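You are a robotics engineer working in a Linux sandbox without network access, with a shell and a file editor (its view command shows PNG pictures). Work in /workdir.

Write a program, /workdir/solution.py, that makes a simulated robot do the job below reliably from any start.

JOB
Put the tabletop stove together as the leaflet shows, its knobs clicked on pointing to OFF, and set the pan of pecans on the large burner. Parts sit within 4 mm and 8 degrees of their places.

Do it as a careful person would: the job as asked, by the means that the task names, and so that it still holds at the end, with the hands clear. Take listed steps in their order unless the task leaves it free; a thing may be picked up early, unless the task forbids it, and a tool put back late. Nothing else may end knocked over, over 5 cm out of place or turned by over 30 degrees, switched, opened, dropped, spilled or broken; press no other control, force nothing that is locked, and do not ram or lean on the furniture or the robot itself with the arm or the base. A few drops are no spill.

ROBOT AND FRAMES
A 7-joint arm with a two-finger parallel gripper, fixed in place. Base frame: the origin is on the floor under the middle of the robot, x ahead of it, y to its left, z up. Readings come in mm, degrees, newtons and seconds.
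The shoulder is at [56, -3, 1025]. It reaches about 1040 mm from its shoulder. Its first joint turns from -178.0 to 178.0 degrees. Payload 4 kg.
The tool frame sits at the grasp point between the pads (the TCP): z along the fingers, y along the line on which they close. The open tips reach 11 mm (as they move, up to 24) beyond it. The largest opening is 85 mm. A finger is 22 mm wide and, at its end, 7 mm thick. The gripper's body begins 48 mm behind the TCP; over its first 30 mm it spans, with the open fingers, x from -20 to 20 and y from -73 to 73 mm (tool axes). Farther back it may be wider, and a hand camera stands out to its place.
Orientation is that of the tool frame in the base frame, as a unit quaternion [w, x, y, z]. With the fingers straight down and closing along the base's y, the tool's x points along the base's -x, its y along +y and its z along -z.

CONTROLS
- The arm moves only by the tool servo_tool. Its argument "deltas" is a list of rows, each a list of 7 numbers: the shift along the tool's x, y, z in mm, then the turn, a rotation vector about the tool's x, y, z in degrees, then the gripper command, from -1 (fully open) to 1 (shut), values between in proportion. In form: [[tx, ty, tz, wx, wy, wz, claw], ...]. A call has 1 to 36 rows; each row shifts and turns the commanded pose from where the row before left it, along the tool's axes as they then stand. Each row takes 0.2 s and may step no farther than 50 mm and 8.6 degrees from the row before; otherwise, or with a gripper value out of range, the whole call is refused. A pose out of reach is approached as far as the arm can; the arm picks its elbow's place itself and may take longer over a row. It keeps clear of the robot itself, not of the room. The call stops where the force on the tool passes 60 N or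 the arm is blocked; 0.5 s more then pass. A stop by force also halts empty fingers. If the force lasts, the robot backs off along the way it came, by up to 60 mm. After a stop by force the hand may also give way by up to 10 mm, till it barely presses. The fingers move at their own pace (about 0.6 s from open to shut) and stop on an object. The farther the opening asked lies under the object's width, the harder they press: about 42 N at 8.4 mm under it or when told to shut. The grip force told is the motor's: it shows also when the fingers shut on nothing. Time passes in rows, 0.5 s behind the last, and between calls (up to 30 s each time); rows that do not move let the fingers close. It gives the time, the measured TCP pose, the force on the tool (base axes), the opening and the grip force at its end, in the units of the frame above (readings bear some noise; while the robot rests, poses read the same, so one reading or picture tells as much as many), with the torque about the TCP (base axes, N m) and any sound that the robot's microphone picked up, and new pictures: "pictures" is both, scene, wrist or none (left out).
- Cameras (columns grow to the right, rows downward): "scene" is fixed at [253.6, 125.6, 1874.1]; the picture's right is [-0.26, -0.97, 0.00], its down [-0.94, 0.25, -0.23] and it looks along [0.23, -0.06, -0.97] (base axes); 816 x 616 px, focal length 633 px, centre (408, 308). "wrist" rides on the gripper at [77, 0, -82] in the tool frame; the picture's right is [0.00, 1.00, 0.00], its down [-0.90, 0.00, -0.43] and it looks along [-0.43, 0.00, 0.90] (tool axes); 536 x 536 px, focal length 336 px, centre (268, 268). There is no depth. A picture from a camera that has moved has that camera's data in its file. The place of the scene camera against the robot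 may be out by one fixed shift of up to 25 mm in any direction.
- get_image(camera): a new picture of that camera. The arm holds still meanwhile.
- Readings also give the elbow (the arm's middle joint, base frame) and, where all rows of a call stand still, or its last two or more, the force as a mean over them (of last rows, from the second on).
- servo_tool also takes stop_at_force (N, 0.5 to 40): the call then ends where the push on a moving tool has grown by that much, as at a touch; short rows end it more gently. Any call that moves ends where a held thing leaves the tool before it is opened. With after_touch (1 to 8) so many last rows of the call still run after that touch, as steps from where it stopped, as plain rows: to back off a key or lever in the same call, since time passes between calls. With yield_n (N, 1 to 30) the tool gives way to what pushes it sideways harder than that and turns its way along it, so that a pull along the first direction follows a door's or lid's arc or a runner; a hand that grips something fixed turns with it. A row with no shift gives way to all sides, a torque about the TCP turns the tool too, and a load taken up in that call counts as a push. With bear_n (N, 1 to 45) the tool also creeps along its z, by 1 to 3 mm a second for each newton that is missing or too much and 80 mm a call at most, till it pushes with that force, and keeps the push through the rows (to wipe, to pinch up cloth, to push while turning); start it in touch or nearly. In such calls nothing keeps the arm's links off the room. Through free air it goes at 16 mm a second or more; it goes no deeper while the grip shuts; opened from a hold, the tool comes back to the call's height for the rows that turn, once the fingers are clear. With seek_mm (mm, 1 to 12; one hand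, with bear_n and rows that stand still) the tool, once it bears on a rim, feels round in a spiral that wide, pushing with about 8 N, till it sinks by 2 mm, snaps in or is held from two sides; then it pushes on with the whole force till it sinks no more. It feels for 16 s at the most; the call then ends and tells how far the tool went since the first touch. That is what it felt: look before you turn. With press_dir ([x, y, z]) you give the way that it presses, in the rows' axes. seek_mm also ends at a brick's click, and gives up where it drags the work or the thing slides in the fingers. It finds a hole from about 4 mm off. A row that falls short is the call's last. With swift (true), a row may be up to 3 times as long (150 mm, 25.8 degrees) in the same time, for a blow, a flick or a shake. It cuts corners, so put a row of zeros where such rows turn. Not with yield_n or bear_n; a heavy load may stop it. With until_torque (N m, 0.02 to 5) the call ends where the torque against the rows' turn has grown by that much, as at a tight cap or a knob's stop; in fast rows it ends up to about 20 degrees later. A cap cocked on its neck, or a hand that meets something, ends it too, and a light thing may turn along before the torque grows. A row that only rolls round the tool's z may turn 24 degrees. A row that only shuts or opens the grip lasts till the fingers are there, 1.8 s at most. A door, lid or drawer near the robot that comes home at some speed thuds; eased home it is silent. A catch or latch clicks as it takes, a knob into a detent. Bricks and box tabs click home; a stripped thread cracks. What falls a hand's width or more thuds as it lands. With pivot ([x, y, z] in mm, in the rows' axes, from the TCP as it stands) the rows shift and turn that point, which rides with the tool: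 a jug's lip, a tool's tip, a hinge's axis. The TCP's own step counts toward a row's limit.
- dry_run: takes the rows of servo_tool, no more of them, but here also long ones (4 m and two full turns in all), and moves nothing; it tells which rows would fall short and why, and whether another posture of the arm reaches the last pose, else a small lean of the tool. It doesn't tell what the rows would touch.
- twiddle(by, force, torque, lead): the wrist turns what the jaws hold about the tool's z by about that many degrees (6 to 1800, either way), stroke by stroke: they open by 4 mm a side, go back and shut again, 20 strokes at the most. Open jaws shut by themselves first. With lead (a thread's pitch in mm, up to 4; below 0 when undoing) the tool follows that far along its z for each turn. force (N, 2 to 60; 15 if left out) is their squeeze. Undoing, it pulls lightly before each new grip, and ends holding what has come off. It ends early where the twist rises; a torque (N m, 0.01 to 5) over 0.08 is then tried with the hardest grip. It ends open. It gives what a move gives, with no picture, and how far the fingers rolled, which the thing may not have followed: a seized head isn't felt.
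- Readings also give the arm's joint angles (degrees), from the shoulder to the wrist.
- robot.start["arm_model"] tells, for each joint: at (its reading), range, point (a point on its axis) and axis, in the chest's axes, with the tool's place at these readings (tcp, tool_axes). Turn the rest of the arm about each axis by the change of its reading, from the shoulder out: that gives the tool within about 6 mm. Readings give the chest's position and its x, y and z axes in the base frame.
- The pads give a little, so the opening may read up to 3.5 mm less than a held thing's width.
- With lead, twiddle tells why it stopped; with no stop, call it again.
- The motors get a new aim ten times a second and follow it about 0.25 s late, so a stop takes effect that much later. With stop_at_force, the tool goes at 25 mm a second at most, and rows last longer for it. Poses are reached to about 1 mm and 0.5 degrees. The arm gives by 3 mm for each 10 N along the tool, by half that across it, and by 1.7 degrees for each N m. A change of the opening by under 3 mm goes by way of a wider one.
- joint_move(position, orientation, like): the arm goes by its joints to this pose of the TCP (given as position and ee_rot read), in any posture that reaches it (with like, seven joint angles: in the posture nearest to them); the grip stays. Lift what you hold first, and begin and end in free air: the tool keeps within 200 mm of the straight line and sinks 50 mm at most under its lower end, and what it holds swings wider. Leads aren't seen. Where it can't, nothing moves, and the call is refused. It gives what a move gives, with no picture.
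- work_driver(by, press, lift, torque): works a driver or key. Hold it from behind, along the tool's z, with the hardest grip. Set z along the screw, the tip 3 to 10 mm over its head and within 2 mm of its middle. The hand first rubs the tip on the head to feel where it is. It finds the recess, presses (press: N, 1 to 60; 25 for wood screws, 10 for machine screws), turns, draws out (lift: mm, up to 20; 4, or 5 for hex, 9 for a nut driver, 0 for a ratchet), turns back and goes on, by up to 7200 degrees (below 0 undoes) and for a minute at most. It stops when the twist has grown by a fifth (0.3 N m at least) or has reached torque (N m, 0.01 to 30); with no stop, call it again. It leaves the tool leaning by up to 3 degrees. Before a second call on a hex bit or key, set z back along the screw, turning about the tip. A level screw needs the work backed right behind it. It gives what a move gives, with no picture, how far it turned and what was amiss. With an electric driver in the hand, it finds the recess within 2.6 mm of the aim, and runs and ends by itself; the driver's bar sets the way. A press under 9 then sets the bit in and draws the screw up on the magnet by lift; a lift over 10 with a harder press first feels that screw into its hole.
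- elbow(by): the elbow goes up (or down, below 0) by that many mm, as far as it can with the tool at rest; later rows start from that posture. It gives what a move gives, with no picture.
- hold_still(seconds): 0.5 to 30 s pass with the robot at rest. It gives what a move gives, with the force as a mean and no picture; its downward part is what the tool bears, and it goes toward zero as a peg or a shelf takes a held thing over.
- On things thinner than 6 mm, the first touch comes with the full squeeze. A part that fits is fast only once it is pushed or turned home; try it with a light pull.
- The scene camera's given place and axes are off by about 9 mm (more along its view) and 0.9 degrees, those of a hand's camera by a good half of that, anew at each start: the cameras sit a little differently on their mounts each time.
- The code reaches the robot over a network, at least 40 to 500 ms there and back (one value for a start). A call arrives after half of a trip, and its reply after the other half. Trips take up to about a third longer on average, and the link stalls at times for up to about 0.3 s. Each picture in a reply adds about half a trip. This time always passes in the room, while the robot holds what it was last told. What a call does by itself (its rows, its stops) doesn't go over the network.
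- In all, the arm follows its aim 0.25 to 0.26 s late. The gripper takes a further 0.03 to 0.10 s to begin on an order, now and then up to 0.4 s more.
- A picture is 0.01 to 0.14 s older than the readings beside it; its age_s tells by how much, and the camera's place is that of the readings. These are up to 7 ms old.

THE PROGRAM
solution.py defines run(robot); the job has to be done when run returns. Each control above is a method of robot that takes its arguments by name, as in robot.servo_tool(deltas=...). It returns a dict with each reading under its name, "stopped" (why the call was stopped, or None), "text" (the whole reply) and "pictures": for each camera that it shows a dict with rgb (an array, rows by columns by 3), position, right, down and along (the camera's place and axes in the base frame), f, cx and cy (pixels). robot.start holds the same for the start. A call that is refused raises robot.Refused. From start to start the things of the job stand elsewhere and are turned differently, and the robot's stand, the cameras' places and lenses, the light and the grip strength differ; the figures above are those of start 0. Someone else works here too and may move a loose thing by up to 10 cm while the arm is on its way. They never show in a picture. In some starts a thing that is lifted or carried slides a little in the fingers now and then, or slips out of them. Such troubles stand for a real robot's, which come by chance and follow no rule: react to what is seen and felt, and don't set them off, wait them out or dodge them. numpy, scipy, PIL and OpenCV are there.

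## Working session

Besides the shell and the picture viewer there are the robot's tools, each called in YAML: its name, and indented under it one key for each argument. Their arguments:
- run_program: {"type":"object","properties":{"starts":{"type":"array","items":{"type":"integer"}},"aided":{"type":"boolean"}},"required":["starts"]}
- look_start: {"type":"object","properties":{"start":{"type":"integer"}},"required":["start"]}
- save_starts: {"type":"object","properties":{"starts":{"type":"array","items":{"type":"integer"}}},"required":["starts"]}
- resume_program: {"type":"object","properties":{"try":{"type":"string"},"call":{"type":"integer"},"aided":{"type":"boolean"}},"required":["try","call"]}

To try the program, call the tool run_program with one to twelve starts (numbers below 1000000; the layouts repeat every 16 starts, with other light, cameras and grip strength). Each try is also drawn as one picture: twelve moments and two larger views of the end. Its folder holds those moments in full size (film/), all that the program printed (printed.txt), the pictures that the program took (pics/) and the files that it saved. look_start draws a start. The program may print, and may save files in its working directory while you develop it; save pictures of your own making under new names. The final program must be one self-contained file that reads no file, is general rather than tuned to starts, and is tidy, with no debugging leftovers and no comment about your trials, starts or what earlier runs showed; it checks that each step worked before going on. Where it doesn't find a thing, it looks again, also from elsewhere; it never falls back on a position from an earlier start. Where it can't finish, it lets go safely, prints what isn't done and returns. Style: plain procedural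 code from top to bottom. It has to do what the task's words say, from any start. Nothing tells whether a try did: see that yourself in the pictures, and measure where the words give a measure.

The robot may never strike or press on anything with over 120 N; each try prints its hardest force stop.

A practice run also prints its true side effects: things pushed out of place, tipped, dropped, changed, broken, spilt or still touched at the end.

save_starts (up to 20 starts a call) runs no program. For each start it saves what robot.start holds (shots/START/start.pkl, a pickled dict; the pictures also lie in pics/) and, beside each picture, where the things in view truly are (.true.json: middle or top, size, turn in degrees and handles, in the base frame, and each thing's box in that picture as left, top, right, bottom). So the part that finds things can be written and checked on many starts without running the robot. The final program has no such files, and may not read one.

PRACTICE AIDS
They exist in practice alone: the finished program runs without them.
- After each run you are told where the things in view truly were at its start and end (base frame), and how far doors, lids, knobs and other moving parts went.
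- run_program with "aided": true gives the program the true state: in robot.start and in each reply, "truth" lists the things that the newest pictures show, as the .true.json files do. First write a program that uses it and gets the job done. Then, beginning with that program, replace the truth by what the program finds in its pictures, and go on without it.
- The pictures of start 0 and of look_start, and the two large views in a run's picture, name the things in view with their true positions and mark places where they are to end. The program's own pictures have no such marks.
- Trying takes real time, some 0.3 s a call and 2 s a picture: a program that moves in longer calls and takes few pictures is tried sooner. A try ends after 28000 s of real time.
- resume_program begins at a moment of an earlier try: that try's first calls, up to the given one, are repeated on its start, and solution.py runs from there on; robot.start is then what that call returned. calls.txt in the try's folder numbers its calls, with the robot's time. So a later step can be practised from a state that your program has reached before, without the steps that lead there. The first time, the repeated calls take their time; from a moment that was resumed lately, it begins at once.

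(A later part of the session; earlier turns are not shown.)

```bash
cd /workdir && cat src/d_move.py
```

```text
# ---------------------------------------------------------------- moving the arm

UPPER_ARM, FOREARM, WRIST_LENGTH = 420.0, 314.0, 309.0
WRIST_RANGE = np.array([280.0, 705.0])


def take_readings(job, reply):
    w, x, y, z = reply["ee_rot"]
    job.hand = pose(reply["position"])
    job.hand[:3, :3] = Rotation.from_quat([x, y, z, w]).as_matrix()
    job.opening, job.joints, job.elbow = reply["opening"], reply["joint angles"], reply["elbow"]
    job.heard += str(reply.get("heard") or "")
    if job.held is not None:
        job.held.pose = job.hand @ inverse(job.grip)


def azimuth(job, point):
    return np.degrees(np.arctan2(point[1] - job.shoulder[1], point[0] - job.shoulder[0]))


def hand_angles(job, hand):
    """The hand's turn from the direction of the arm, its pitch and its roll."""
    yaw, roll, pitch = Rotation.from_matrix((hand @ DOWNWARD)[:3, :3]).as_euler("ZXY", degrees=True)
    return np.array([wrap(yaw - azimuth(job, hand[:3, 3])), -pitch, roll])


def wrist_offset(job, hand):
    return hand[:3, 3] - WRIST_LENGTH * hand[:3, 2] - job.shoulder


def wrist_angles(job, hand):
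    """The last three joints' angles when the elbow is at its highest."""
    wrist = wrist_offset(job, hand)
    span = np.linalg.norm(wrist)
    drop = np.arccos(np.clip((span ** 2 + FOREARM ** 2 - UPPER_ARM ** 2) / (2 * span * FOREARM), -1, 1))
    forearm = Rotation.from_euler("ZY", [np.arctan2(wrist[1], wrist[0]), np.arccos(wrist[2] / span) + drop])
    turn = forearm.inv() * Rotation.from_matrix(hand[:3, :3])
    return wrap(turn.as_euler("ZYZ", degrees=True) - (0, 0, 180))


def between(job, start, end, shares):
    """Hand poses on a straight line; the hand turns the way that its last joint allows."""
    first, last = (np.concatenate([hand[:3, 3], hand_angles(job, hand)]) for hand in (start, end))
    values = first + np.outer(shares, last - first)
    return [hand_pose(v[:3], azimuth(job, v) + v[3], v[4], v[5]) for v in values]


def steps_of(path):
    steps = inverse(np.array(path[:-1])) @ np.array(path[1:])
    return np.hstack([steps[:, :3, 3], Rotation.from_matrix(steps[:, :3, :3]).as_rotvec(degrees=True)])


def lose(job, part):
    """Notes that a part is no longer known to be more than somewhere near its last place."""
    part.shape, part.pose, part.sure = part.kind, pose((*part.pose[:2, 3], job.table)), False


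def follow(job, path, **options):
    """Leads the hand through these poses, one to a row; tells whether it was stopped."""
    rows = [[*step, 1 - 2 * job.asked_opening / 85] for step in steps_of([job.aim] + path)]
    reply = job.robot.servo_tool(deltas=np.round(rows, 4).tolist(), **options)
    take_readings(job, reply)
    miss = steps_of([path[-1], job.hand])[0]
    stopped, pressing = reply["stopped"], np.linalg.norm(reply["contact_force"]) > 18
    short = not stopped and not pressing and np.abs(miss).max() > 8
    halted = stopped or short or "out of reach" in reply["text"]
    job.aim = job.hand if halted else path[-1] @ twist(0.3 * miss[:3], 0.3 * miss[3:])
    if job.held is not None and job.asked_opening == 0 and not gripping(job, job.held):
        part, job.held = job.held, None
        lose(job, part)
        raise Mishap(f"the {part.shape.name} has slipped out of the fingers")
    if pressing and not stopped:
        raise Mishap("the hand presses on something")
    if short:
        raise OutOfReach("the arm has not reached its pose")
    return stopped


def gripping(job, part):
    width = part.shape.width
    return max(width - 6, width / 2) < job.opening < width + 5


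def move(job, target, stride=40.0):
    """Moves through free air, starting and ending gently."""
    for count in range(2, 35, 2):
        path = between(job, job.aim, target, (1 - np.cos(np.linspace(0, np.pi, count + 1))) / 2)
        sizes = np.linalg.norm(steps_of(path).reshape(-1, 2, 3), axis=2).max(0)
        if sizes[0] <= min(stride, 1.2 * count + 4) and sizes[1] <= 8.4:
            stopped = follow(job, path[1:] + [target])
            if stopped:
                raise Mishap(f"the arm was {stopped}")
            return
    move(job, between(job, job.aim, target, [0.5])[0], stride)
    move(job, target, stride)


def feel(job, target, force, stride):
    """Moves slowly toward a pose; tells whether something was touched on the way."""
    way = steps_of([job.aim, target])[0]
    count = int(np.clip(max(np.linalg.norm(way[:3]) / stride, np.linalg.norm(way[3:]) / 3), 1, 35)) + 1
    return follow(job, between(job, job.aim, target, np.arange(1, count + 1) / count),
                  stop_at_force=force)


def set_opening(job, opening):
    job.asked_opening = opening
    follow(job, [job.aim] * 3)


@cache
def hand_points(opening):
    """Points on the hand in its own frame, set a little low to be safe."""
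    points = np.vstack([skin(finger_solids(opening), 6), skin(WRIST_SOLIDS, 15)])
    points[:, 2] += 3 + 0.1 * (tip_reach(opening) - points[:, 2])
    return points


def gaps_to(points, thing, margin):
    """For the points that are not well above the thing: their distances beside its solids,
    and their depths below the tops of these."""
    solids = thing.shape.solids
    local = apply(inverse(thing.pose), points)
    low = local[local[:, 2] < solids[:, 6].max() + margin][:, None]
    return side_gap(low, solids), solids[:, 6] - low[..., 2]


def room(points, things):
    """How far the points stay beside everything that is as high as they are, and the
    nearest such thing."""
    least, nearest = 100.0, None
    for thing in things:
        gaps, depths = gaps_to(points, thing, 0)
        if gaps[depths > 0].min(initial=least) < least:
            least, nearest = gaps[depths > 0].min(), thing
    return least, nearest


def rise_needed(points, things, margin):
    """How far the points must rise to clear the things by the margin."""
    return max([0.0] + [(depths[gaps < margin] + margin).max(initial=0)
                        for gaps, depths in (gaps_to(points, thing, margin) for thing in things)])


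def travel(job, target):
    """Takes the hand to a pose, rising over whatever lies between."""
    body, margin = hand_points(round(max(job.opening, job.asked_opening))), 20
    if job.held is not None:
        margin = 28
        body = np.vstack([body, apply(inverse(job.grip), skin(job.held.shape.solids, 10))])
    path = between(job, job.aim, target, np.linspace(0, 1, 40))
    rises = [rise_needed(apply(hand, body), others(job, job.held), margin) for hand in path]
    height = max([hand[2, 3] + rise for hand, rise in zip(path, rises) if rise > 0], default=0)
    if job.held is not None:
        height = max(height, target[2, 3])
    stops = [raised(hand, max(height - hand[2, 3], 0)) for hand in (job.aim, target)] + [target]
    for stop in stops:
        if np.abs(steps_of([job.aim, stop])).max() > 2:
            move(job, stop, 45 if job.held is None else 30)
        if job.table is not None and job.elbow[2] < job.table + 330:
            take_readings(job, job.robot.elbow(by=200))


def viewpoint(job, eye, yaw, pitch):
    """The hand pose that brings the camera as near to the eye point as the arm reaches."""
    hand = hand_pose((0, 0, 0), yaw, pitch)
    hand[:3, 3] = eye - (hand @ job.lens)[:3, 3]
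    wrist = wrist_offset(job, hand)
    limits = np.sqrt(np.maximum(WRIST_RANGE ** 2 - wrist[2] ** 2, 200 ** 2))
    span = np.hypot(*wrist[:2])
    hand[:2, 3] += wrist[:2] * (np.clip(span, *limits) / span - 1)
    return hand


def take_view(job):
    return make_view(job, job.robot.get_image(camera="wrist")["pictures"]["wrist"])


def look(job, eye, yaw=None, pitch=18.0):
    """Takes a picture from this point, or from higher up if the open hand needs the room."""
    job.asked_opening = 85
    hand = viewpoint(job, eye, azimuth(job, eye) if yaw is None else yaw, pitch)
    with suppress(OutOfReach):
        travel(job, raised(hand, rise_needed(apply(hand, hand_points(85)), others(job), 15)))
    return take_view(job)


def look_at(job, point, distance, turn, tilt):
    """Looks at a point from a side of it, which is turned from the far side by so much."""
    yaw = azimuth(job, point) + turn
    return look(job, apply(pose(point, yaw), distance * ray(90 - tilt)[[0, 2, 1]]), yaw, 25.5 - tilt)


# ---------------------------------------------------------------- choosing a grasp
# A grip is the pose of the hand in the frame of the part.

def wide_opening(form):
    return form.width + (26 if form is PAN else 16)


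def grips_for(form, pitches):
    """Round parts are taken across, a grate by the ends of a prong, the pan by its wall."""
    if form is GRATE:
        holds = [(54.5 * ray(a), a + 90 * s, 0) for a in range(0, 360, 90) for s in (1, -1)]
    elif form is PAN:
        holds = [(66.5 * ray(a), a + 90 * s, 5.5 * s) for a in range(45, 316, 15) for s in (1, -1)]
    else:
        holds = [(np.zeros(3), a, 0) for a in range(0, 360, 10)]
    grips = []
    for pitch in pitches:
        height = form.tips + (11 if form is PAN else ray(abs(pitch)) @ (10, 11, 0))
        grips += [hand_pose(point + UP * height, yaw, pitch, roll)
                  @ pose((0, 0, 10 - tip_reach(form.width))) for point, yaw, roll in holds]
    return grips


def strain(job, hand):
    """How awkward a hand pose is for the arm; above 100 it may not be reached."""
    turn, pitch, roll = np.abs(hand_angles(job, hand))
    swivel, bend, spin = np.abs(wrist_angles(job, hand))
    near, far = (np.linalg.norm(wrist_offset(job, raised(hand, rise))) for rise in (0, 100))
    beyond = max(WRIST_RANGE[0] - near, far - WRIST_RANGE[1], turn - 150, bend - 112, spin - 168)
    return (0.03 * turn + 0.3 * np.hypot(pitch, roll) + max(swivel - 80, 0) + 0.5 * max(25 - bend, 0)
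            + 0.2 * max(beyond + 25, 0) + 10 * max(beyond, 0))


def hand_room(job, part, place, grip):
    """The room round the hand while it grasps or releases the part at this place."""
    form = part.shape
    points = apply(place @ grip, np.vstack([hand_points(form.width), hand_points(wide_opening(form))]))
    if points[:, 2].min() < job.table - 1:
        return -50.0, None
    return room(points, [thing for thing in others(job, part)
                         if not (thing.done and apart(thing.pose, place) < 10
                                 and {thing.shape.family, form.family} & {"ring", "cap"})])


def crowding(gap):
    return max(20 - gap, 0) + 8 * max(5 - gap, 0)


def best_goal(job, part, grip, goals, limit):
    """Of the (pose, cost) goals, the cheapest with this grip if it stays under the limit."""
    best = None
    for goal, cost in goals:
        cost += strain(job, goal @ grip)
        if cost < limit:
            cost += crowding(hand_room(job, part, goal, grip)[0])
        if cost < limit:
            best, limit = goal, cost
    return best, limit


def plan_grasp(job, part, goals):
    """The grip and the goal that leave the most room for the least strain."""
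    plan, least = None, np.inf
    options = [(strain(job, part.pose @ grip), grip) for grip in grips_for(part.shape, range(-30, 41, 10))]
    for cost, grip in sorted(options, key=lambda option: option[0]):
        if cost < least:
            cost += crowding(hand_room(job, part, part.pose, grip)[0])
        if cost < least:
            goal, more = best_goal(job, part, grip, goals, least - cost)
            if goal is not None:
                plan, least = (grip, goal), cost + more
    return plan


def lean_left(part, place):
    """How far from upright the part is with the frame of its present shape at this place."""
    return lean(place) if part.shape is part.kind else 180 - lean(place)


def plan_righting(job, part):
    """The grip with which the hand, by pitching, can bring a fallen part nearest to upright."""
    pitches, best, least = [hand_pose((0, 0, 0), 0, pitch) for pitch in range(-50, 71, 10)], None, np.inf
    for grip in grips_for(part.shape, range(-70, 71, 5)):
        cost = strain(job, part.pose @ grip) + max(min(lean_left(part, hand @ inverse(grip))
                                                       for hand in pitches), 10)
        if cost < least:
            cost += crowding(hand_room(job, part, part.pose, grip)[0])
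        if cost < least:
            best, least = grip, cost
    return best


def righting_goals(job, part):
    """Poses in which the held part touches a free spot of the table, the more upright the cheaper."""
    goals, spots = [], free_spots(job, part)[::4]
    for pitch in range(-54, 75, 3):
        tipped = hand_pose((0, 0, 0), 0, pitch) @ inverse(job.grip)
        tipped[:3, 3] -= (*apply(tipped, UP * part.shape.top / 2)[:2], lowest(part.shape, tipped))
        goals += [(pose(spot[:3, 3], yaw) @ tipped, cost + max(lean_left(part, tipped), 10))
                  for spot, cost in spots for yaw in range(0, 360, 20)]
    return sorted(goals, key=lambda goal: goal[1])


def seat_of(job, part):
    x = STEM_X if part.shape is KNOB else BURNER_X
    return job.stove.pose @ pose((x, SIDE_Y[part.side], part.shape.seat), 180 * (part.shape.family == "base"))


def goals_for(job, part):
    """The poses in which the part is in its place, each with a cost."""
    seat, period = seat_of(job, part), part.shape.period
    if part.shape is PAN:
        return [(seat @ pose(yaw=HANDLE_HEADING + off), 0.6 * abs(off)) for off in range(-90, 91, 15)]
    return [(seat @ pose(yaw=yaw), 0) for yaw in range(0, 360, period or 15)]


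def free_spots(job, part):
    """Poses on the table, among the other things, where the part has room, each with a cost."""
    outline, spots = skin(part.shape.solids, 15) * (1, 1, 0), []
    things = others(job, part)
    for x, y in np.mgrid[-420:421:30, -420:421:30].reshape(2, -1).T:
        middle = (part.pose[0, 3] + x, part.pose[1, 3] + y)
        inside = cv2.pointPolygonTest(job.table_area, middle, True) - min(part.shape.radius, 80)
        for yaw in (0, 90, 180, 270) if inside > -10 else ():
            spot = pose((*middle, job.table), heading(part.pose) + yaw)
            gap = min(room(apply(spot, outline), things)[0], inside + 20)
            if gap > 8:
                spots.append((spot, 0.03 * np.hypot(x, y) + 0.5 * max(70 - gap, 0)))
    return sorted(spots, key=lambda spot: spot[1])[:48]
```

```bash
cd /workdir && cat src/e_job.py
```

```text
# ---------------------------------------------------------------- looking round

def rise_to(job, height):
    with suppress(OutOfReach):
        if job.aim[2, 3] < height:
            move(job, raised(job.aim, height - job.aim[2, 3]))


def face_table(job):
    """Brings the arm, elbow up and wrist in mid range, over the table in front of it."""
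    hand = viewpoint(job, job.shoulder + (430, -30, 300), 0, 18)
    x, y, z, w = Rotation.from_matrix(hand[:3, :3]).as_quat().tolist()
    try:
        reply = job.robot.joint_move(position=hand[:3, 3].tolist(), orientation=[w, x, y, z],
                                     like=[0, 15, 0, 70, 0, 85, 0])
    except job.robot.Refused:
        return rise_to(job, hand[2, 3])
    take_readings(job, reply)
    job.aim = job.hand


def find_stove(job):
    """Looks down on the table in front of the robot until the stove shows."""
    for x, y in ((430, -30), (430, 280), (430, -330), (620, 0)):
        eye = job.shoulder + (x, y, 300)
        view = look(job, eye, 0)
        for level in eye[2] - np.array([520, 460, 590]):
            seen = spot_stove(job, view, level)
            if seen.score > KEPT_SHARE:
                job.stove.pose, job.stove.sure = seen.pose, True
                return
    raise Stuck("the stove was not found")


def fit_mount(job, sights):
    """Fits the camera's place on the hand and the stove's pose to (view, points, pixels)."""
    start = job.stove.pose

    def errors(x):
        place, misses = start @ pose(x[6:9], x[9]), [x[:6] / (1, 1, 1, 0.15, 0.15, 0.15) / 4]
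        for view, points, pixels in sights:
            view.camera = view.given @ twist(x[:3], x[3:6])
            misses.append((project(view, apply(place, points)) - pixels).ravel())
        return np.concatenate(misses)

    best = least_squares(errors, np.zeros(10), loss="soft_l1")
    job.mount, job.stove.pose = twist(best.x[:3], best.x[3:6]), start @ pose(best.x[6:9], best.x[9])
    return np.sqrt(np.mean(best.fun ** 2))


def calibrate(job):
    """Measures the stove from all round, and with it how the camera sits on the hand."""
    sights, error = [], np.inf
    for turn, tilt in ((0, 10), (130, 35), (0, 42), (-130, 35)):
        view = look_at(job, job.stove.pose[:3, 3], 290, turn, tilt)
        seen = stove_near(view, job.stove.pose, [], (10, 10, 10, 1, 1, 1))
        if seen.score > KEPT_SHARE:
            points = visible_edges(view, seen, [])[0]
            sights.append((view, points, project(view, apply(seen.pose, points))))
            error = fit_mount(job, sights)
    job.calibrated = len(sights) == 4 and error < 0.8
    job.table = job.stove.pose[2, 3] - STOVE_HEIGHT


def survey(job):
    """Finds the stove, then the leaflet and the parts beside and behind it."""
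    for _ in range(3):
        job.mount = np.eye(4)
        find_stove(job)
        calibrate(job)
        if job.calibrated:
            break
    else:
        raise Stuck("the stove could not be measured")
    for offset in (0, 60, -60):
        for part in job.parts:
            part.pose, part.sure = None, False
        for x, y, yaw in ((100, -320, -90), (200, 0, 0), (100, 320, 90)):
            view = look(job, job.stove.pose[:3, 3] + (x + offset, y, 420), yaw, 21)
            spot_leaflet(job, view)
            scan(job, view)
        if all(part.sure or search(job, part) for part in job.parts):
            break
    feet = [apply(thing.pose, skin(thing.shape.solids[:1], 20)) for thing in others(job)]
    job.table_area = cv2.convexHull(np.vstack(feet)[:, :2].astype(np.float32))


def search_views(job, part):
    """Looks over the table bit by bit, beginning where the part was last seen."""
    middle = job.stove.pose[:3, 3]
    spots = [middle + (x, y, 300) for x in (-60, 250) for y in (-450, -150, 150, 450)]
    if part.pose is not None:
        spots.append(np.append(part.pose[:2, 3], middle[2] + 300))
        spots.sort(key=lambda spot: np.linalg.norm(spot[:2] - part.pose[:2, 3]))
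    for spot in spots:
        view = look(job, spot)
        scan(job, view)
        yield view


def search(job, part):
    """Tells whether the part was found standing on the table."""
    return any(part.sure for _ in search_views(job, part))


def examine(job, part):
    """Finds a part however and wherever it lies, looking at each likely place from three sides."""
    form, places, tried = part.kind, [], []
    for view in search_views(job, part):
        found = ([(99, apply(part.pose, UP * form.top / 2))] if part.sure
                 else likely_places(job, view, part))
        places += [(score, spot, view.camera[:3, 3]) for score, spot in found]
        places = [place for place in places if all(np.linalg.norm(place[1] - old) > 20 for old in tried)]
        if not places:
            continue
        _, spot, eye = max(places, key=lambda place: place[0])
        tried.append(spot)
        views = [look_at(job, spot, 170 + 1.4 * form.radius, turn, 28) for turn in (120, 0, -120)]
        fit = best_lie(job, views, part, spot, eye)
        part.sure = fit.score > KEPT_SHARE
        if part.sure:
            part.shape, change = overturned(form) if lean(fit.pose) > 115 else (form, np.eye(4))
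            part.pose = fit.pose @ change
            if lean(part.pose) < 4:
                part.pose = pose(part.pose[:3, 3], heading(part.pose))
            return
    raise Stuck(f"the {form.name} was not found")


def look_down_on(job, part, x=0, y=0):
    return look(job, part.pose[:3, 3] + (x, y, 170 + 1.4 * part.shape.radius))


def locate(job, part):
    """Measures a part from right above; tells whether any notch, pointer or handle showed."""
    for x, y in ((0, 0), (0, 0), (-30, 30), (30, -30), (-30, -30)):
        if not part.sure and not search(job, part):
            break
        before = part.pose
        view = look_down_on(job, part, x, y)
        scan(job, view)
        if part.sure and apart(before, part.pose) < 20:
            known = part.shape.period != 360 or (part.shape is PAN and before[2, 3] > job.table + 99)
            if known or turn_to_mark(view, part, covers(job, part)):
                return True
    if not part.sure:
        raise Mishap(f"the {part.shape.name} could not be measured")
    return False


def next_part(job):
    return next((part for part in job.parts if not part.done), None)


def review(job):
    """Checks from above that the stove and what has been put on it are where they should be.
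    The parts are not judged while a lost one may lie on top of them."""
    before = job.stove.pose
    view = look(job, before[:3, 3] + (30, 0, 360))
    seen = stove_near(view, before, covers(job, job.stove), (10, 10, FIXED, FIXED, FIXED, 3))
    if seen.score < KEPT_SHARE:
        seen = spot_stove(job, view, before[2, 3])
    if seen.score > FOUND_SHARE and np.abs(steps_of([before, seen.pose])).max() > 3:
        job.stove.pose = seen.pose
    placed = [part for part in job.parts if part.done]
    for part in placed:
        part.pose = job.stove.pose @ inverse(before) @ part.pose
    wanted = next_part(job)
    for part in placed if wanted is None or wanted.sure else ():
        covered = any(other.side == part.side and other.shape.family == COVERED_BY.get(part.shape.family)
                      for other in placed)
        if not covered and not stands_at(view, part, covers(job, part)):
            part.done = sits_at(job, look_down_on(job, part), part, part.pose)


# ---------------------------------------------------------------- handling a part

APPROACH = 80.0
COVERED_BY = {"base": "ring", "ring": "cap", "cap": "grate", "grate": "pan"}


def stands_at(view, part, things):
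    """Whether the picture shows the part where it is thought to be."""
    seen = measure(view, part, things)
    return seen.score > KEPT_SHARE and apart(seen.pose, part.pose) < 4


def pick(job, part, grip):
    """Grasps a part, looking at it from just above and again between the open fingers."""
    form, planned = part.shape, part.pose
    gap = hand_room(job, part, planned, grip)[0]
    job.asked_opening = wide_opening(form)
    travel(job, raised(planned @ grip, APPROACH))
    scan(job, take_view(job))
    if not part.sure or np.abs(steps_of([planned, part.pose])).max() > 4:
        raise Mishap(f"the {form.name} has been moved")
    if hand_room(job, part, part.pose, grip)[0] < min(gap - 3, 3):
        raise Mishap(f"something has come too near the {form.name}")
    target = part.pose @ grip
    if feel(job, raised(target, 25), 5, 5) or feel(job, target, 5, 2.5):
        raise Mishap(f"the fingers met something on the way to the {form.name}")
    if part.doubts < 2 and not stands_at(take_view(job), part, covers(job, part)):
        part.doubts += 1
        raise Mishap(f"the {form.name} is not between the fingers")
    part.doubts = 0
    set_opening(job, 0)
    if not gripping(job, part):
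        raise Mishap(f"the fingers did not close on the {form.name}")
    job.held, job.grip = part, inverse(part.pose) @ job.hand
    job.grip = job.grip @ pose((0, (inverse(job.grip) @ grip)[1, 3], 0))


def measure_held(job, view):
    """Finds how the part now lies in the fingers; tells whether it showed."""
    part, things = job.held, covers(job, job.held)
    pads = job.hand @ pose((0, 0, tip_reach(job.opening) - 6))
    starts = [part.pose]
    for sag in range(-8, 9, 2) if part.shape is GRATE else (0,):
        slides = [pads @ twist((x, 0, z), (sag, turn, 0)) @ inverse(pads) @ part.pose
                  for x in range(-12, 13, 2) for z in range(-4, 11, 2) for turn in range(-18, 19, 3)]
        starts.append(best_pose(view, part, things, slides))
    slack = (4, 1, 4, 4, 4, 3) if part.shape is GRATE else (4, 1, 4, 1.5, 4, FIXED)
    fit = best_fit(view, part.shape, starts, things, slack, (5, 3, 2, 1.5), inverse(part.pose) @ pads)
    if fit.score < KEPT_SHARE:
        return False
    if part.shape is KNOB:
        turn_to_mark(view, fit, things)
    part.pose, job.grip = fit.pose, inverse(fit.pose) @ job.hand
    return True


def bring_above(job, goal):
    """Holds the part level right above its goal, allowing for any slide in the fingers.
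    The pan sags a little and rights itself when it is set down."""
    part = job.held
    above = raised(goal, part.shape.entry + 22)
    for _ in range(3):
        travel(job, above @ job.grip)
        if part.shape is not PAN and not measure_held(job, take_view(job)):
            raise Mishap(f"the {part.shape.name} does not lie right in the fingers")
        if np.abs(steps_of([part.pose, above])).max() < 4:
            break
    if hand_room(job, part, goal, job.grip)[0] < 0.5 or strain(job, goal @ job.grip) > 150:
        raise Mishap(f"the {part.shape.name} has slid too far in the fingers")
    move(job, raised(goal, part.shape.entry + 8) @ job.grip)


def lower(job, goal):
    """Lowers the held part until it bears; tells whether it has gone home."""
    part, form, job.heard = job.held, job.held.shape, ""
    feel(job, raised(goal, -8) @ job.grip, 6 if form.period == 0 else 9, 1.6)
    if form is not KNOB:
        return part.pose[2, 3] - goal[2, 3] < (form.entry if form is PAN else 3.5)
    if "snap" not in job.heard:
        feel(job, raised(job.aim, -8), 14, 0.7)
    return "snap" in job.heard


def centre_pan(job, goal):
    """Slides the pan, once the grate bears it, by what it has come down off the middle."""
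    pan = job.held
    seen = measure(take_view(job), new_thing(PAN, goal), covers(job, pan))
    if seen.score > KEPT_SHARE and apart(seen.pose, goal) > 1:
        job.grip = inverse(seen.pose) @ job.hand
        feel(job, pose(goal[:3, 3] - seen.pose[:3, 3]) @ job.aim, 8, 0.5)


def release(job, way=UP):
    part, job.held = job.held, None
    set_opening(job, wide_opening(part.shape))
    move(job, pose(APPROACH * way) @ job.aim)


def sits_at(job, view, part, goal):
    """Measures a part that has been let go; tells whether it is at its goal."""
    form, things = part.shape, covers(job, part)
    tilt = 1 if form is PAN else 4
    slack = (4, 4, 4, tilt, tilt, 4 if form.radius > 50 else FIXED)
    starts = [goal, part.pose, best_pose(view, new_thing(form, goal), things, shifted(goal, 14, 2))]
    fit = best_fit(view, form, starts, things, slack, (5, 3, 2, 1.5))
    part.sure = fit.score > KEPT_SHARE
    if not part.sure or (form is KNOB and not turn_to_mark(view, fit, things)):
        return False
    part.pose = fit.pose
    miss = steps_of([place @ pose(UP * form.level) for place in (goal, fit.pose)])[0]
    return np.linalg.norm(miss[:3]) < 2.8 and np.abs(miss[3:5 if form is PAN else 6]).max() < 5


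def set_aside(job, goal=None):
    """Puts what the hand holds down on a free spot of the table, as upright as it can."""
    part = job.held
    if goal is None:
        goals = righting_goals(job, part) if part.shape.radius < PAN.radius else free_spots(job, part)
        goal = best_goal(job, part, job.grip, goals, 250)[0]
    if goal is None:
        raise Stuck(f"there is no room to put the {part.shape.name} down")
    travel(job, raised(goal, 30) @ job.grip)
    feel(job, raised(goal, -10) @ job.grip, 5, 2)
    release(job, -job.aim[:3, 2])
    part.pose, part.sure = goal, True
    if lean_left(part, goal) > 5:
        lose(job, part)


def move_aside(job, part):
    """Moves a loose part to a free spot of the table."""
    plan = plan_grasp(job, part, free_spots(job, part))
    if plan is None or hand_room(job, part, part.pose, plan[0])[0] < 0:
        raise Mishap(f"the {part.shape.name} cannot be moved aside")
    pick(job, part, plan[0])
    set_aside(job, plan[1])


def take_nearer_twin(job, part):
    """Grates and knobs are alike: lets the one that lies nearer go to this side."""
    seat = seat_of(job, part)
    for twin in job.parts:
        if (twin.shape is part.shape and twin.sure and part.sure and not twin.done
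                and apart(twin.pose, seat) < apart(part.pose, seat)):
            part.pose, twin.pose = twin.pose, part.pose


def make_room(job, part, grip):
    """Checks that the part can be taken with this grip; first moves any loose part in its way."""
    loose = [other for other in job.parts if other is not part and other.sure and not other.done]
    gap, blocker = room(apply(part.pose, skin(part.shape.solids, 6)) + UP * 8, loose)
    if gap > 1 or lean(part.pose) > 4:
        gap, blocker = hand_room(job, part, part.pose, grip)
    if gap < 2 and any(blocker is other for other in loose):
        locate(job, blocker)
        move_aside(job, blocker)
        raise Mishap(f"the {blocker.shape.name} lay in the way of the {part.shape.name}")
    if gap < -3 or strain(job, part.pose @ grip) > 200:
        raise Mishap(f"the {part.shape.name} cannot be reached")


def stand_up(job, part):
    """Examines a part and, while it lies on its side or upside down, tips it toward upright."""
    for _ in range(4):
        examine(job, part)
        if lean_left(part, part.pose) < 45:
            return
        grip = plan_righting(job, part)
        make_room(job, part, grip)
        pick(job, part, grip)
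        set_aside(job)
    raise Mishap(f"the {part.shape.name} does not stand up")


def put_in_place(job, part):
    """Takes a part from where it lies to its place and checks that it sits there."""
    form = part.kind
    if part.tries == 1:
        take_nearer_twin(job, part)
    elif form.radius < PAN.radius or not (part.sure or search(job, part)):
        stand_up(job, part)
    if not locate(job, part):
        move_aside(job, part)
        raise Mishap(f"it did not show which way the {form.name} was turned")
    grip, goal = plan_grasp(job, part, goals_for(job, part))
    make_room(job, part, grip)
    pick(job, part, grip)
    for _ in range(3):
        bring_above(job, goal)
        if lower(job, goal):
            break
    else:
        raise Mishap(f"the {form.name} does not go home")
    if form is PAN:
        centre_pan(job, goal)
    release(job)
    part.done = (sits_at(job, take_view(job), part, goal)
                 or sits_at(job, look_down_on(job, part), part, goal))
    if not part.done:
        raise Mishap(f"the {form.name} does not sit right")


def free_hand(job):
    """Sets down whatever is held, lifts the open hand clear and untwists the arm."""
    if job.held is not None:
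        set_aside(job)
    if job.asked_opening == 0:
        set_opening(job, min(job.opening + 20, 85))
    if job.table is not None:
        rise_to(job, job.table + 170)
        if abs(job.joints[2]) > 50 or abs(job.joints[4]) > 90 or job.joints[5] < 0:
            rise_to(job, job.table + 340)
            face_table(job)


# ---------------------------------------------------------------- the job

def new_job(robot):
    start = robot.start
    job = SimpleNamespace(robot=robot, held=None, grip=None, heard="", asked_opening=85,
                          table=None, mount=np.eye(4), calibrated=False, wood_warmth=None,
                          stove=new_thing(STOVE), leaflet=new_thing(LEAFLET),
                          parts=[new_thing(form, side=side) for form, side in STEPS])
    take_readings(job, start)
    job.aim = job.hand
    job.shoulder = np.add(start["chest position"], (*start["arm_model"]["point"][0][:2], 0))
    job.lens = inverse(job.hand) @ camera_pose(start["pictures"]["wrist"])
    return job


def assemble(job):
    """Puts the parts in place in the leaflet's order, beginning a step again if it goes wrong."""
    doubtful = False
    for _ in range(60):
        try:
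            free_hand(job)
            if doubtful or next_part(job) is None:
                doubtful = False
                review(job)
            part = next_part(job)
            if part is None:
                return
            part.tries += 1
            if part.tries > 12:
                raise Stuck(f"the {part.shape.name} could not be put in its place")
            put_in_place(job, part)
        except Mishap as mishap:
            print(f"Again: {mishap}.")
            doubtful = True
    raise Stuck("too much went wrong")


def let_go(job):
    """Leaves the hand empty and clear; if there is no free spot, sets things down where it is."""
    try:
        free_hand(job)
    except (Stuck, Mishap):
        if job.held is not None:
            feel(job, raised(job.aim, job.table - 10 - job.held.pose[2, 3]), 7, 4)
            release(job)


def run(robot):
    job = new_job(robot)
    try:
        face_table(job)
        survey(job)
        assemble(job)
        print("The stove is together and the pan stands on the large burner.")
    except (Stuck, Mishap, robot.Refused) as trouble:
        print(f"Stopped: {trouble}.")
        with suppress(Mishap, robot.Refused):
            let_go(job)
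        print("Not in place:", ", ".join(part.shape.name for part in job.parts if not part.done))
```

```bash
cd /workdir && cat src/z_dev.py && cat dev/inject.py && cat odd.py && cat rs.sh && cat t_nc2.py && ls runs | tail -20 && cat runs/025_start237/printed.txt | head -60
```

```text
# ================================================================ development hooks (not in the final file)
import pickle as _pk, time as _tm, sys as _sy
np.set_printoptions(precision=1, suppress=True, linewidth=200)
_D = SimpleNamespace(job=None, views=[], n=0, t=0, truth=None, calls=[])

_log = []
_print = print
def print(*a):
    _log.append(' '.join(map(str, a)))
    if not _log[-1].startswith('   '): _print(*a)

def _wrap(name, show=None):
    f = globals()[name]
    def g(*a, **k):
        r = f(*a, **k)
        if show:
            m = show(r, *a, **k)
            if m: print(f'   [{_D.n} t={_D.t:.0f} v{len(_D.views)-1}] {name}', m)
        return r
    globals()[name] = g

def _p(P): return None if P is None else f'{P[:3,3]} h{heading(P):.1f} l{lean(P):.1f}'

class _Rec:
    def __init__(s, robot): s._r = robot; s.start = robot.start; s.Refused = robot.Refused
    def __getattr__(s, name):
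        def call(**k):
            r = getattr(s._r, name)(**k); _D.n += 1; _D.t = r.get('t', _D.t)
            _D.calls.append((name, k, {q: v for q, v in r.items() if q != 'pictures'}))
            if r.get('stopped') and 'as much as was asked' not in r['stopped'] or r.get('heard'):
                print(f'   [{_D.n} t={_D.t:.0f}] !', r.get('stopped'), r.get('heard'), r.get('position'), r.get('opening'), r.get('contact_force'))
            if name == 'get_image':
                j = _D.job
                _D.views.append(dict(pic=r['pictures']['wrist'], truth=r.get('truth'), n=_D.n, caller=[_sy._getframe(i).f_code.co_name for i in range(2, 7)],
                    state=_pk.dumps({q: v for q, v in vars(j).items() if q not in ('robot', 'stove', 'leaflet', 'parts', 'held')}),
                    things=[(t.shape.name + '~' * (t.shape is not t.kind), t.side, t.pose, t.sure, t.done, t is j.held) for t in [j.stove, j.leaflet] + j.parts]))
            return r
        return call

def _nj(r, *a): _D.job = r
_wrap('new_job', _nj)
_wrap('calibrate', lambda r, j: f'{_p(j.stove.pose)} mount {j.mount[:3,3]} {j.calibrated}')
_wrap('survey', lambda r, j: '\n' + '\n'.join(f'      {t.shape.name} {_p(t.pose)} {t.score:.2f}' for t in [j.leaflet] + j.parts))
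_wrap('search', lambda r, j, p: f'{p.shape.name} {_p(p.pose)}')
_wrap('plan_grasp', lambda r, j, p, g: r and f'{p.shape.name} {_p(p.pose)} pick {hand_angles(j, p.pose @ r[0])} room {hand_room(j, p, p.pose, r[0])[0]:.0f} strain {strain(j, p.pose @ r[0]):.0f} | place {hand_angles(j, r[1] @ r[0])} room {hand_room(j, p, r[1], r[0])[0]:.0f} strain {strain(j, r[1] @ r[0]):.0f}')
_wrap('best_lie', lambda r, j, v, p, s, e: f'{p.shape.name} spot {s} -> {_p(r.pose)} sc {r.score:.2f} hits {r.hits:.0f}')
_wrap('likely_places', lambda r, *a: str([(round(float(s), 1), p.round().tolist()) for s, p in r]))
_wrap('plan_righting', lambda r, j, p: f'{p.shape.name} pick {hand_angles(j, p.pose @ r)} wrist {wrist_angles(j, p.pose @ r)} room {hand_room(j, p, p.pose, r)[0]:.0f} strain {strain(j, p.pose @ r):.0f}')
_wrap('face_table', lambda r, j: 'done')
_rel = release
def release(job, *a):
    if a: print(f'   [{_D.n} t={_D.t:.0f}] release at', _p(job.held.pose), 'left', round(lean_left(job.held, job.held.pose)), 'low', round(lowest(job.held.shape, job.held.pose) - job.table, 1), hand_angles(job, job.hand), job.joints)
    return _rel(job, *a)
def _pk_(r, j, p, g): _D.grip = g
_wrap('pick', _pk_)
def _bf(r, *a, **k): _D.fit = r
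_wrap('best_fit', _bf)
_wrap('centre_pan', lambda r, j, g: f'sc {_D.fit.score:.2f} {steps_of([g, _D.fit.pose])[0]}')
_wrap('measure_held', lambda r, j, v: f'{r} sc {_D.fit.score:.2f} slide {steps_of([inverse(_D.grip), inverse(j.grip)])[0]} op {j.opening}')
_wrap('lower', lambda r, j, g: f'{j.held.pose[2,3]-g[2,3]:.1f} {r} off {steps_of([g, j.held.pose])[0]} {j.heard}')
_wrap('stands_at', lambda r, v, p, t: f'{r} sc {_D.fit.score:.2f} {p.shape.name}')
_wrap('stove_near', lambda r, *a: f'sc {r.score:.2f} {_p(r.pose)}')
_wrap('spot_stove', lambda r, *a: f'sc {r.score:.2f} {_p(r.pose)}')
_wrap('review', lambda r, j: f'{_p(j.stove.pose)} {[int(p.done) for p in j.parts]}')
_wrap('sits_at', lambda r, j, v, p, g: f'{r} sc {_D.fit.score:.2f} {steps_of([g, p.pose])[0]} {p.shape.name}')
_wrap('set_aside', lambda r, j, *a: 'done')
_run = run

def run(robot):
    t0 = _tm.process_time()
    try:
        _run(_Rec(robot))
    finally:
        print('calls', _D.n, 'views', len(_D.views), 'sim time', _D.t, 'cpu', round(_tm.process_time() - t0))
        open('dev.txt', 'w').write('\n'.join(_log) + '\n')
        for v in _D.views:
            v['pic'] = dict(v['pic'], rgb=cv2.imencode('.png', np.asarray(v['pic']['rgb']), [cv2.IMWRITE_PNG_COMPRESSION, 3])[1].tobytes())
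        _pk.dump(dict(views=_D.views[:70], calls=_D.calls), open('log.pkl', 'wb'))
        for i in range(70, len(_D.views), 70):
            _pk.dump(_D.views[i:i + 70], open(f'log{i // 70}.pkl', 'wb'))

# ---- experiment: drop parts in odd attitudes, then let the ordinary recovery run
_put = put_in_place
_D.rng = None
def put_in_place(job, part):
    if _D.rng is None:
        _D.rng = np.random.default_rng(int(abs(job.stove.pose[0, 3]) * 100000) % 1000003)
    rng, form = _D.rng, part.kind
    if part.tries > 1 or rng.random() > SHARE.get(form.family, 0.5):
        return _put(job, part)
    locate(job, part)
    mode = rng.choice(['flip', 'side', 'stove', 'near', 'edge'], p=[.35, .15, .25, .1, .15])
    if form is GRATE: mode = rng.choice(['stove', 'edge'])
    if form is PAN: mode = 'stove'
    gs = grips_for(form, [-35] if mode == 'flip' else [0])
    grip = min(gs, key=lambda g: strain(job, part.pose @ g) + crowding(hand_room(job, part, part.pose, g)[0]))
    if hand_room(job, part, part.pose, grip)[0] < 2 or strain(job, part.pose @ grip) > 80:
        return _put(job, part)
    pick(job, part, grip)
    spots = free_spots(job, part)
    at = spots[rng.integers(min(len(spots), 10))][0][:3, 3] if spots else part.pose[:3, 3]
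    pitch = {'flip': 73, 'side': rng.uniform(55, 73)}.get(mode, rng.uniform(0, 25) * (form is not PAN))
    if mode == 'stove':
        at = apply(job.stove.pose, (rng.uniform(-110, 110), rng.uniform(-170, 170), 0))
        if form is PAN: at = apply(job.stove.pose, (rng.uniform(20, 90), rng.uniform(40, 130), 0))
    if mode == 'edge':
        at = apply(job.stove.pose, (rng.uniform(-20, 100), rng.choice([-1, 1]) * rng.uniform(185, 215), 0))
    if mode == 'near':
        o = [p for p in job.parts if p is not part and p.sure and not p.done and p.shape is not PAN]
        if o:
            o = o[rng.integers(len(o))]
            d = unit((job.stove.pose[:3, 3] + (100, 0, 0) - o.pose[:3, 3]) * (1, 1, 0))
            at = o.pose[:3, 3] + d * (min(o.shape.radius, 79) + .3 * form.radius)
    best = None
    for turn in range(-150, 151, 15):
        hand = hand_pose(at, azimuth(job, at) + turn, pitch, hand_angles(job, job.hand)[2] * (form is PAN))
        hand[:2, 3] += at[:2] - (hand @ inverse(job.grip))[:2, 3]
        body = np.vstack([hand_points(wide_opening(form)), apply(inverse(job.grip), skin(form.solids, 10))])
        pts = apply(hand, body)
        up = max(rise_needed(pts, others(job, part), 12), job.table + 20 - pts[:, 2].min()) + (15 if mode in ('stove', 'edge') and form is not PAN else 0)
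        hand = raised(hand, up)
        c = up + strain(job, hand)
        if best is None or c < best[0]: best = c, hand
    hand = best[1]
    travel(job, hand)
    job.held = None
    set_opening(job, wide_opening(form) + 10 if form is PAN else 85)
    move(job, raised(job.aim, 70))
    lose(job, part)
    look(job, np.append(at[:2], job.table + 366))
    T = [t for t in _D.views[-1]['truth'] if t['name'].endswith(form.name)]
    print('DROP', mode, form.name, 'v', len(_D.views) - 1, 'pitch', round(pitch), 'at', at.round(), [(t['centre'], t['tilt']) for t in T])
    raise Mishap('dropped')
SHARE = dict(pan=0.4, grate=0.8, base=0.4, ring=0.3, cap=0.3, knob=0.3)
import sys,glob,re,os,numpy as np
for d in sorted(glob.glob(f'/workdir/runs/{int(sys.argv[1]):03d}_*')):
    print('==',d.split('/')[-1]); part=''
    for l in open(d+('/dev.txt' if os.path.exists(d+'/dev.txt') else '/printed.txt')):
        l=l.rstrip(); m=re.search(r'plan_grasp (.*?) \[',l)
        if m: part=m.group(1)
        show=not l.startswith('   ') and not l.startswith('The stove') and not l.startswith('calls') or ' search ' in l or (' ! ' in l and 'snap' not in l) or "False" in l or 'set_aside' in l
        m=re.search(r'slide \[(.*?)\]',l)
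        if m and len(sys.argv)>2:
            v=np.array(m.group(1).split(),float); show|=bool(abs(v[:5]).max()>float(sys.argv[2]))
        m=re.search(r'lower (\S+)',l)
        if m: show|=abs(float(m.group(1)))>2.5
        if show: print(f'{part[:18]:18s}',l.strip()[:170])
#!/bin/bash
# rs.sh RUN VIEW : build a resuming solution and tell the call number
cd /workdir; ./dbuild.sh resume; echo "RESUME = ('$1', $2)" >> solution.py
python3 -c "
from tlib import *
print('call', load('runs/$1')['views'][$2]['n'])"
from tlib import *
run,a,b=sys.argv[1],int(sys.argv[2]),int(sys.argv[3])
C=load('runs/'+run)['calls']
for i in range(a-1,b):
    name,k,r=C[i]
    if name=='get_image': continue
    print(i+1,name,len(k.get('deltas',[])),k.get('stop_at_force',''),r['position'],r.get('joint angles'),'elbow',r.get('elbow'),r['stopped'],'|',r['text'].split('\n')[0][:200])
018_start3
019_start10
019_start112
019_start121
019_start139
020_start202
020_start208
020_start210
021_start224
021_start227
021_start229
021_start234
022_start224
022_start227
022_start234
023_start227
024_start234
025_start226
025_start229
025_start237
DROP flip large burner base v 11 pitch 73 at [558. 278. 740.] [([500.0, 309.0, 753.0], 179)]
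Again: dropped.
Again: the large burner cap lay in the way of the large burner base.
Again: the arm has not reached its pose.
Again: the arm has not reached its pose.
Again: the arm has not reached its pose.
Again: the arm has not reached its pose.
Again: the arm has not reached its pose.
Again: the arm has not reached its pose.
Again: the arm has not reached its pose.
Again: the arm has not reached its pose.
Again: the arm has not reached its pose.
Again: the arm has not reached its pose.
Stopped: the large burner base could not be put in its place.
Not in place: large burner base, small burner base, large flame ring, small flame ring, large burner cap, small burner cap, grate, grate, knob, knob, pan
calls 207 views 77 sim time 706.3 cpu 177
```

```bash
cd /workdir && sed -n 1,200p runs/025_start237/dev.txt | cut -c1-220 | sed -n 15,90p
```

```text
      small burner cap [ 452.2 -338.5  740.4] h0.0 l0.0 0.00
      grate [ 796.2 -363.5  740.4] h77.2 l0.0 0.00
      grate [714.1 297.1 740.4] h8.4 l0.0 0.00
      knob [ 470.6 -267.8  740.4] h0.0 l0.0 0.00
      knob [487.2 378.1 740.4] h0.0 l0.0 0.00
      pan [ 844.  -128.8  740.4] h-17.7 l0.0 0.00
   [23 t=80 v10] stands_at True sc 0.81 large burner base
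DROP flip large burner base v 11 pitch 73 at [558. 278. 740.] [([500.0, 309.0, 753.0], 179)]
Again: dropped.
   [34 t=112 v12] stove_near sc 0.91 [580.8 -25.6 806.4] h0.1 l0.0
   [34 t=112 v12] review [580.7 -25.6 806.4] h0.1 l0.0 [0, 0, 0, 0, 0, 0, 0, 0, 0, 0, 0]
   [36 t=117 v13] likely_places [(4.4, [502.0, 308.0, 753.0]), (1.7, [388.0, 242.0, 753.0]), (1.6, [391.0, 167.0, 753.0])]
   [42 t=140 v16] best_lie large burner base spot [501.6 308.1 753.4] -> [501.3 309.4 766.8] h180.0 l179.1 sc 0.71 hits 298
   [42 t=140 v16] plan_righting large burner base pick [ 83.8 -50.   -0. ] wrist [-42.9  80.2 -40.5] room 22 strain 18
   [44 t=153 v17] plan_grasp large burner cap [453.7 272.9 740.4] h-0.0 l0.0 pick [-4.7  0.   0. ] room 12 strain 0 | place [-86.7  -0.    0. ] room 16 strain 3
   [49 t=170 v19] stands_at True sc 0.81 large burner cap
   [54 t=185] release at [544.3 243.4 740.2] h-89.9 l0.0 left 0 low -0.2 [-86.2  -0.2   0.3] [26.5, 49.5, 0.2, 86.0, -0.4, 44.2, -85.6]
   [56 t=189 v19] set_aside done
Again: the large burner cap lay in the way of the large burner base.
   [59 t=196 v20] stove_near sc 0.89 [580.6 -25.8 806.4] h0.1 l0.0
   [59 t=196 v20] review [580.7 -25.6 806.4] h0.1 l0.0 [0, 0, 0, 0, 0, 0, 0, 0, 0, 0, 0]
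   [61 t=202 v21] likely_places [(4.5, [512.0, 315.0, 753.0]), (2.4, [338.0, 273.0, 753.0]), (2.4, [344.0, 234.0, 753.0])]
   [67 t=225 v24] best_lie large burner base spot [512.1 315.3 753.4] -> [512.2 313.6 766.6] h-180.0 l179.9 sc 0.69 hits 294
   [67 t=225 v24] plan_righting large burner base pick [104.2 -50.    0. ] wrist [-57.   63.7 -38.9] room 27 strain 18
   [73 t=250 v26] stands_at True sc 0.78 large burner base
   [78 t=280] release at [825.    9.9 778.3] h-117.7 l83.4 left 97 low -1.1 [-21.8  33.4   0.4] [16.9, 55.1, 16.5, 79.7, 9.0, 17.0, -38.8]
   [80 t=284 v26] set_aside done
   [82 t=288 v27] likely_places [(4.8, [867.0, -12.0, 753.0]), (1.3, [660.0, 72.0, 819.0]), (1.3, [879.0, 21.0, 753.0])]
   [88 t=310 v30] best_lie large burner base spot [867.1 -11.6 753.4] -> [867.1 -10.5 766.6] h77.0 l177.8 sc 0.67 hits 115
   [88 t=310 v30] plan_righting large burner base pick [147.5 -40.    0. ] wrist [ -50.1   34.2 -100.6] room 11 strain 21
Again: the arm has not reached its pose.
   [93 t=326 v31] stove_near sc 0.91 [580.9 -25.4 806.4] h0.1 l0.0
   [93 t=326 v31] review [580.7 -25.6 806.4] h0.1 l0.0 [0, 0, 0, 0, 0, 0, 0, 0, 0, 0, 0]
   [101 t=352 v35] best_lie large burner base spot [866.6 -11.1 753.6] -> [867.2 -10.4 766.4] h180.0 l177.6 sc 0.70 hits 122
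   [101 t=352 v35] plan_righting large burner base pick [-29.6  45.    0. ] wrist [-67.8  29.2  95.3] room 12 strain 14
Again: the arm has not reached its pose.
   [105 t=366 v36] stove_near sc 0.83 [580.8 -25.6 806.4] h0.1 l0.0
   [105 t=366 v36] review [580.7 -25.6 806.4] h0.1 l0.0 [0, 0, 0, 0, 0, 0, 0, 0, 0, 0, 0]
   [113 t=392 v40] best_lie large burner base spot [866.5 -10.9 753.4] -> [867.1 -10.2 766.5] h-128.8 l177.5 sc 0.68 hits 118
   [113 t=392 v40] plan_righting large burner base pick [-28.4  45.    0. ] wrist [-68.9  27.9  95.5] room 12 strain 14
Again: the arm has not reached its pose.
   [117 t=405 v41] stove_near sc 0.91 [580.7 -25.5 806.4] h0.1 l0.0
   [117 t=405 v41] review [580.7 -25.6 806.4] h0.1 l0.0 [0, 0, 0, 0, 0, 0, 0, 0, 0, 0, 0]
   [125 t=431 v45] best_lie large burner base spot [866.5 -10.9 753.5] -> [866.9 -10.1 766.8] h-128.8 l177.5 sc 0.72 hits 123
   [125 t=431 v45] plan_righting large burner base pick [-28.4  45.    0. ] wrist [-68.9  27.9  95.4] room 12 strain 14
Again: the arm has not reached its pose.
   [129 t=448 v45] face_table done
   [131 t=452 v46] stove_near sc 0.88 [580.8 -25.7 806.4] h0.1 l0.0
   [131 t=452 v46] review [580.7 -25.6 806.4] h0.1 l0.0 [0, 0, 0, 0, 0, 0, 0, 0, 0, 0, 0]
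   [139 t=478 v50] best_lie large burner base spot [866.5 -10.9 753.8] -> [867.3 -10.3 765.7] h128.8 l175.2 sc 0.64 hits 121
   [139 t=478 v50] plan_righting large burner base pick [-20.6  46.2  -3. ] wrist [-79.2  22.9  97.5] room 10 strain 16
Again: the arm has not reached its pose.
   [143 t=494 v51] stove_near sc 0.88 [580.6 -25.8 806.4] h0.1 l0.0
   [143 t=494 v51] review [580.7 -25.6 806.4] h0.1 l0.0 [0, 0, 0, 0, 0, 0, 0, 0, 0, 0, 0]
   [151 t=520 v55] best_lie large burner base spot [866.4 -11.2 752.8] -> [867.1 -10.3 766.6] h180.0 l177.2 sc 0.74 hits 128
   [151 t=520 v55] plan_righting large burner base pick [-29.6  45.    0. ] wrist [-67.8  29.2  95.3] room 12 strain 14
Again: the arm has not reached its pose.
   [155 t=533 v56] stove_near sc 0.90 [580.5 -25.7 806.4] h0.1 l0.0
   [155 t=533 v56] review [580.7 -25.6 806.4] h0.1 l0.0 [0, 0, 0, 0, 0, 0, 0, 0, 0, 0, 0]
   [163 t=560 v60] best_lie large burner base spot [866.5 -10.7 753.6] -> [867.2 -10.2 766.4] h-26.2 l176.3 sc 0.68 hits 122
   [163 t=560 v60] plan_righting large burner base pick [144.2 -40.    0. ] wrist [-49.2  37.7 -98.9] room 7 strain 20
Again: the arm has not reached its pose.
   [168 t=576 v61] stove_near sc 0.86 [580.8 -25.6 806.4] h0.1 l0.0
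   [168 t=576 v61] review [580.7 -25.6 806.4] h0.1 l0.0 [0, 0, 0, 0, 0, 0, 0, 0, 0, 0, 0]
   [176 t=602 v65] best_lie large burner base spot [866.7 -10.9 753.5] -> [867.1 -10.4 766.4] h-128.7 l176.2 sc 0.66 hits 118
   [176 t=602 v65] plan_righting large burner base pick [-28.3  45.    0. ] wrist [-69.2  27.8  95.7] room 12 strain 14
Again: the arm has not reached its pose.
   [180 t=618 v65] face_table done
   [182 t=622 v66] stove_near sc 0.87 [580.8 -25.5 806.4] h0.1 l0.0
   [182 t=622 v66] review [580.7 -25.6 806.4] h0.1 l0.0 [0, 0, 0, 0, 0, 0, 0, 0, 0, 0, 0]
   [190 t=648 v70] best_lie large burner base spot [866.5 -11.  753.5] -> [867.1 -10.2 766.5] h-128.9 l176.8 sc 0.70 hits 127
   [190 t=648 v70] plan_righting large burner base pick [-28.4  45.    0. ] wrist [-69.   27.9  95.5] room 12 strain 14
Again: the arm has not reached its pose.
   [194 t=662 v71] stove_near sc 0.89 [580.9 -25.4 806.4] h0.1 l0.0
   [194 t=662 v71] review [580.7 -25.6 806.4] h0.1 l0.0 [0, 0, 0, 0, 0, 0, 0, 0, 0, 0, 0]
   [202 t=689 v75] best_lie large burner base spot [866.5 -11.  753.5] -> [867.  -10.2 766.7] h128.7 l177.0 sc 0.67 hits 117
```

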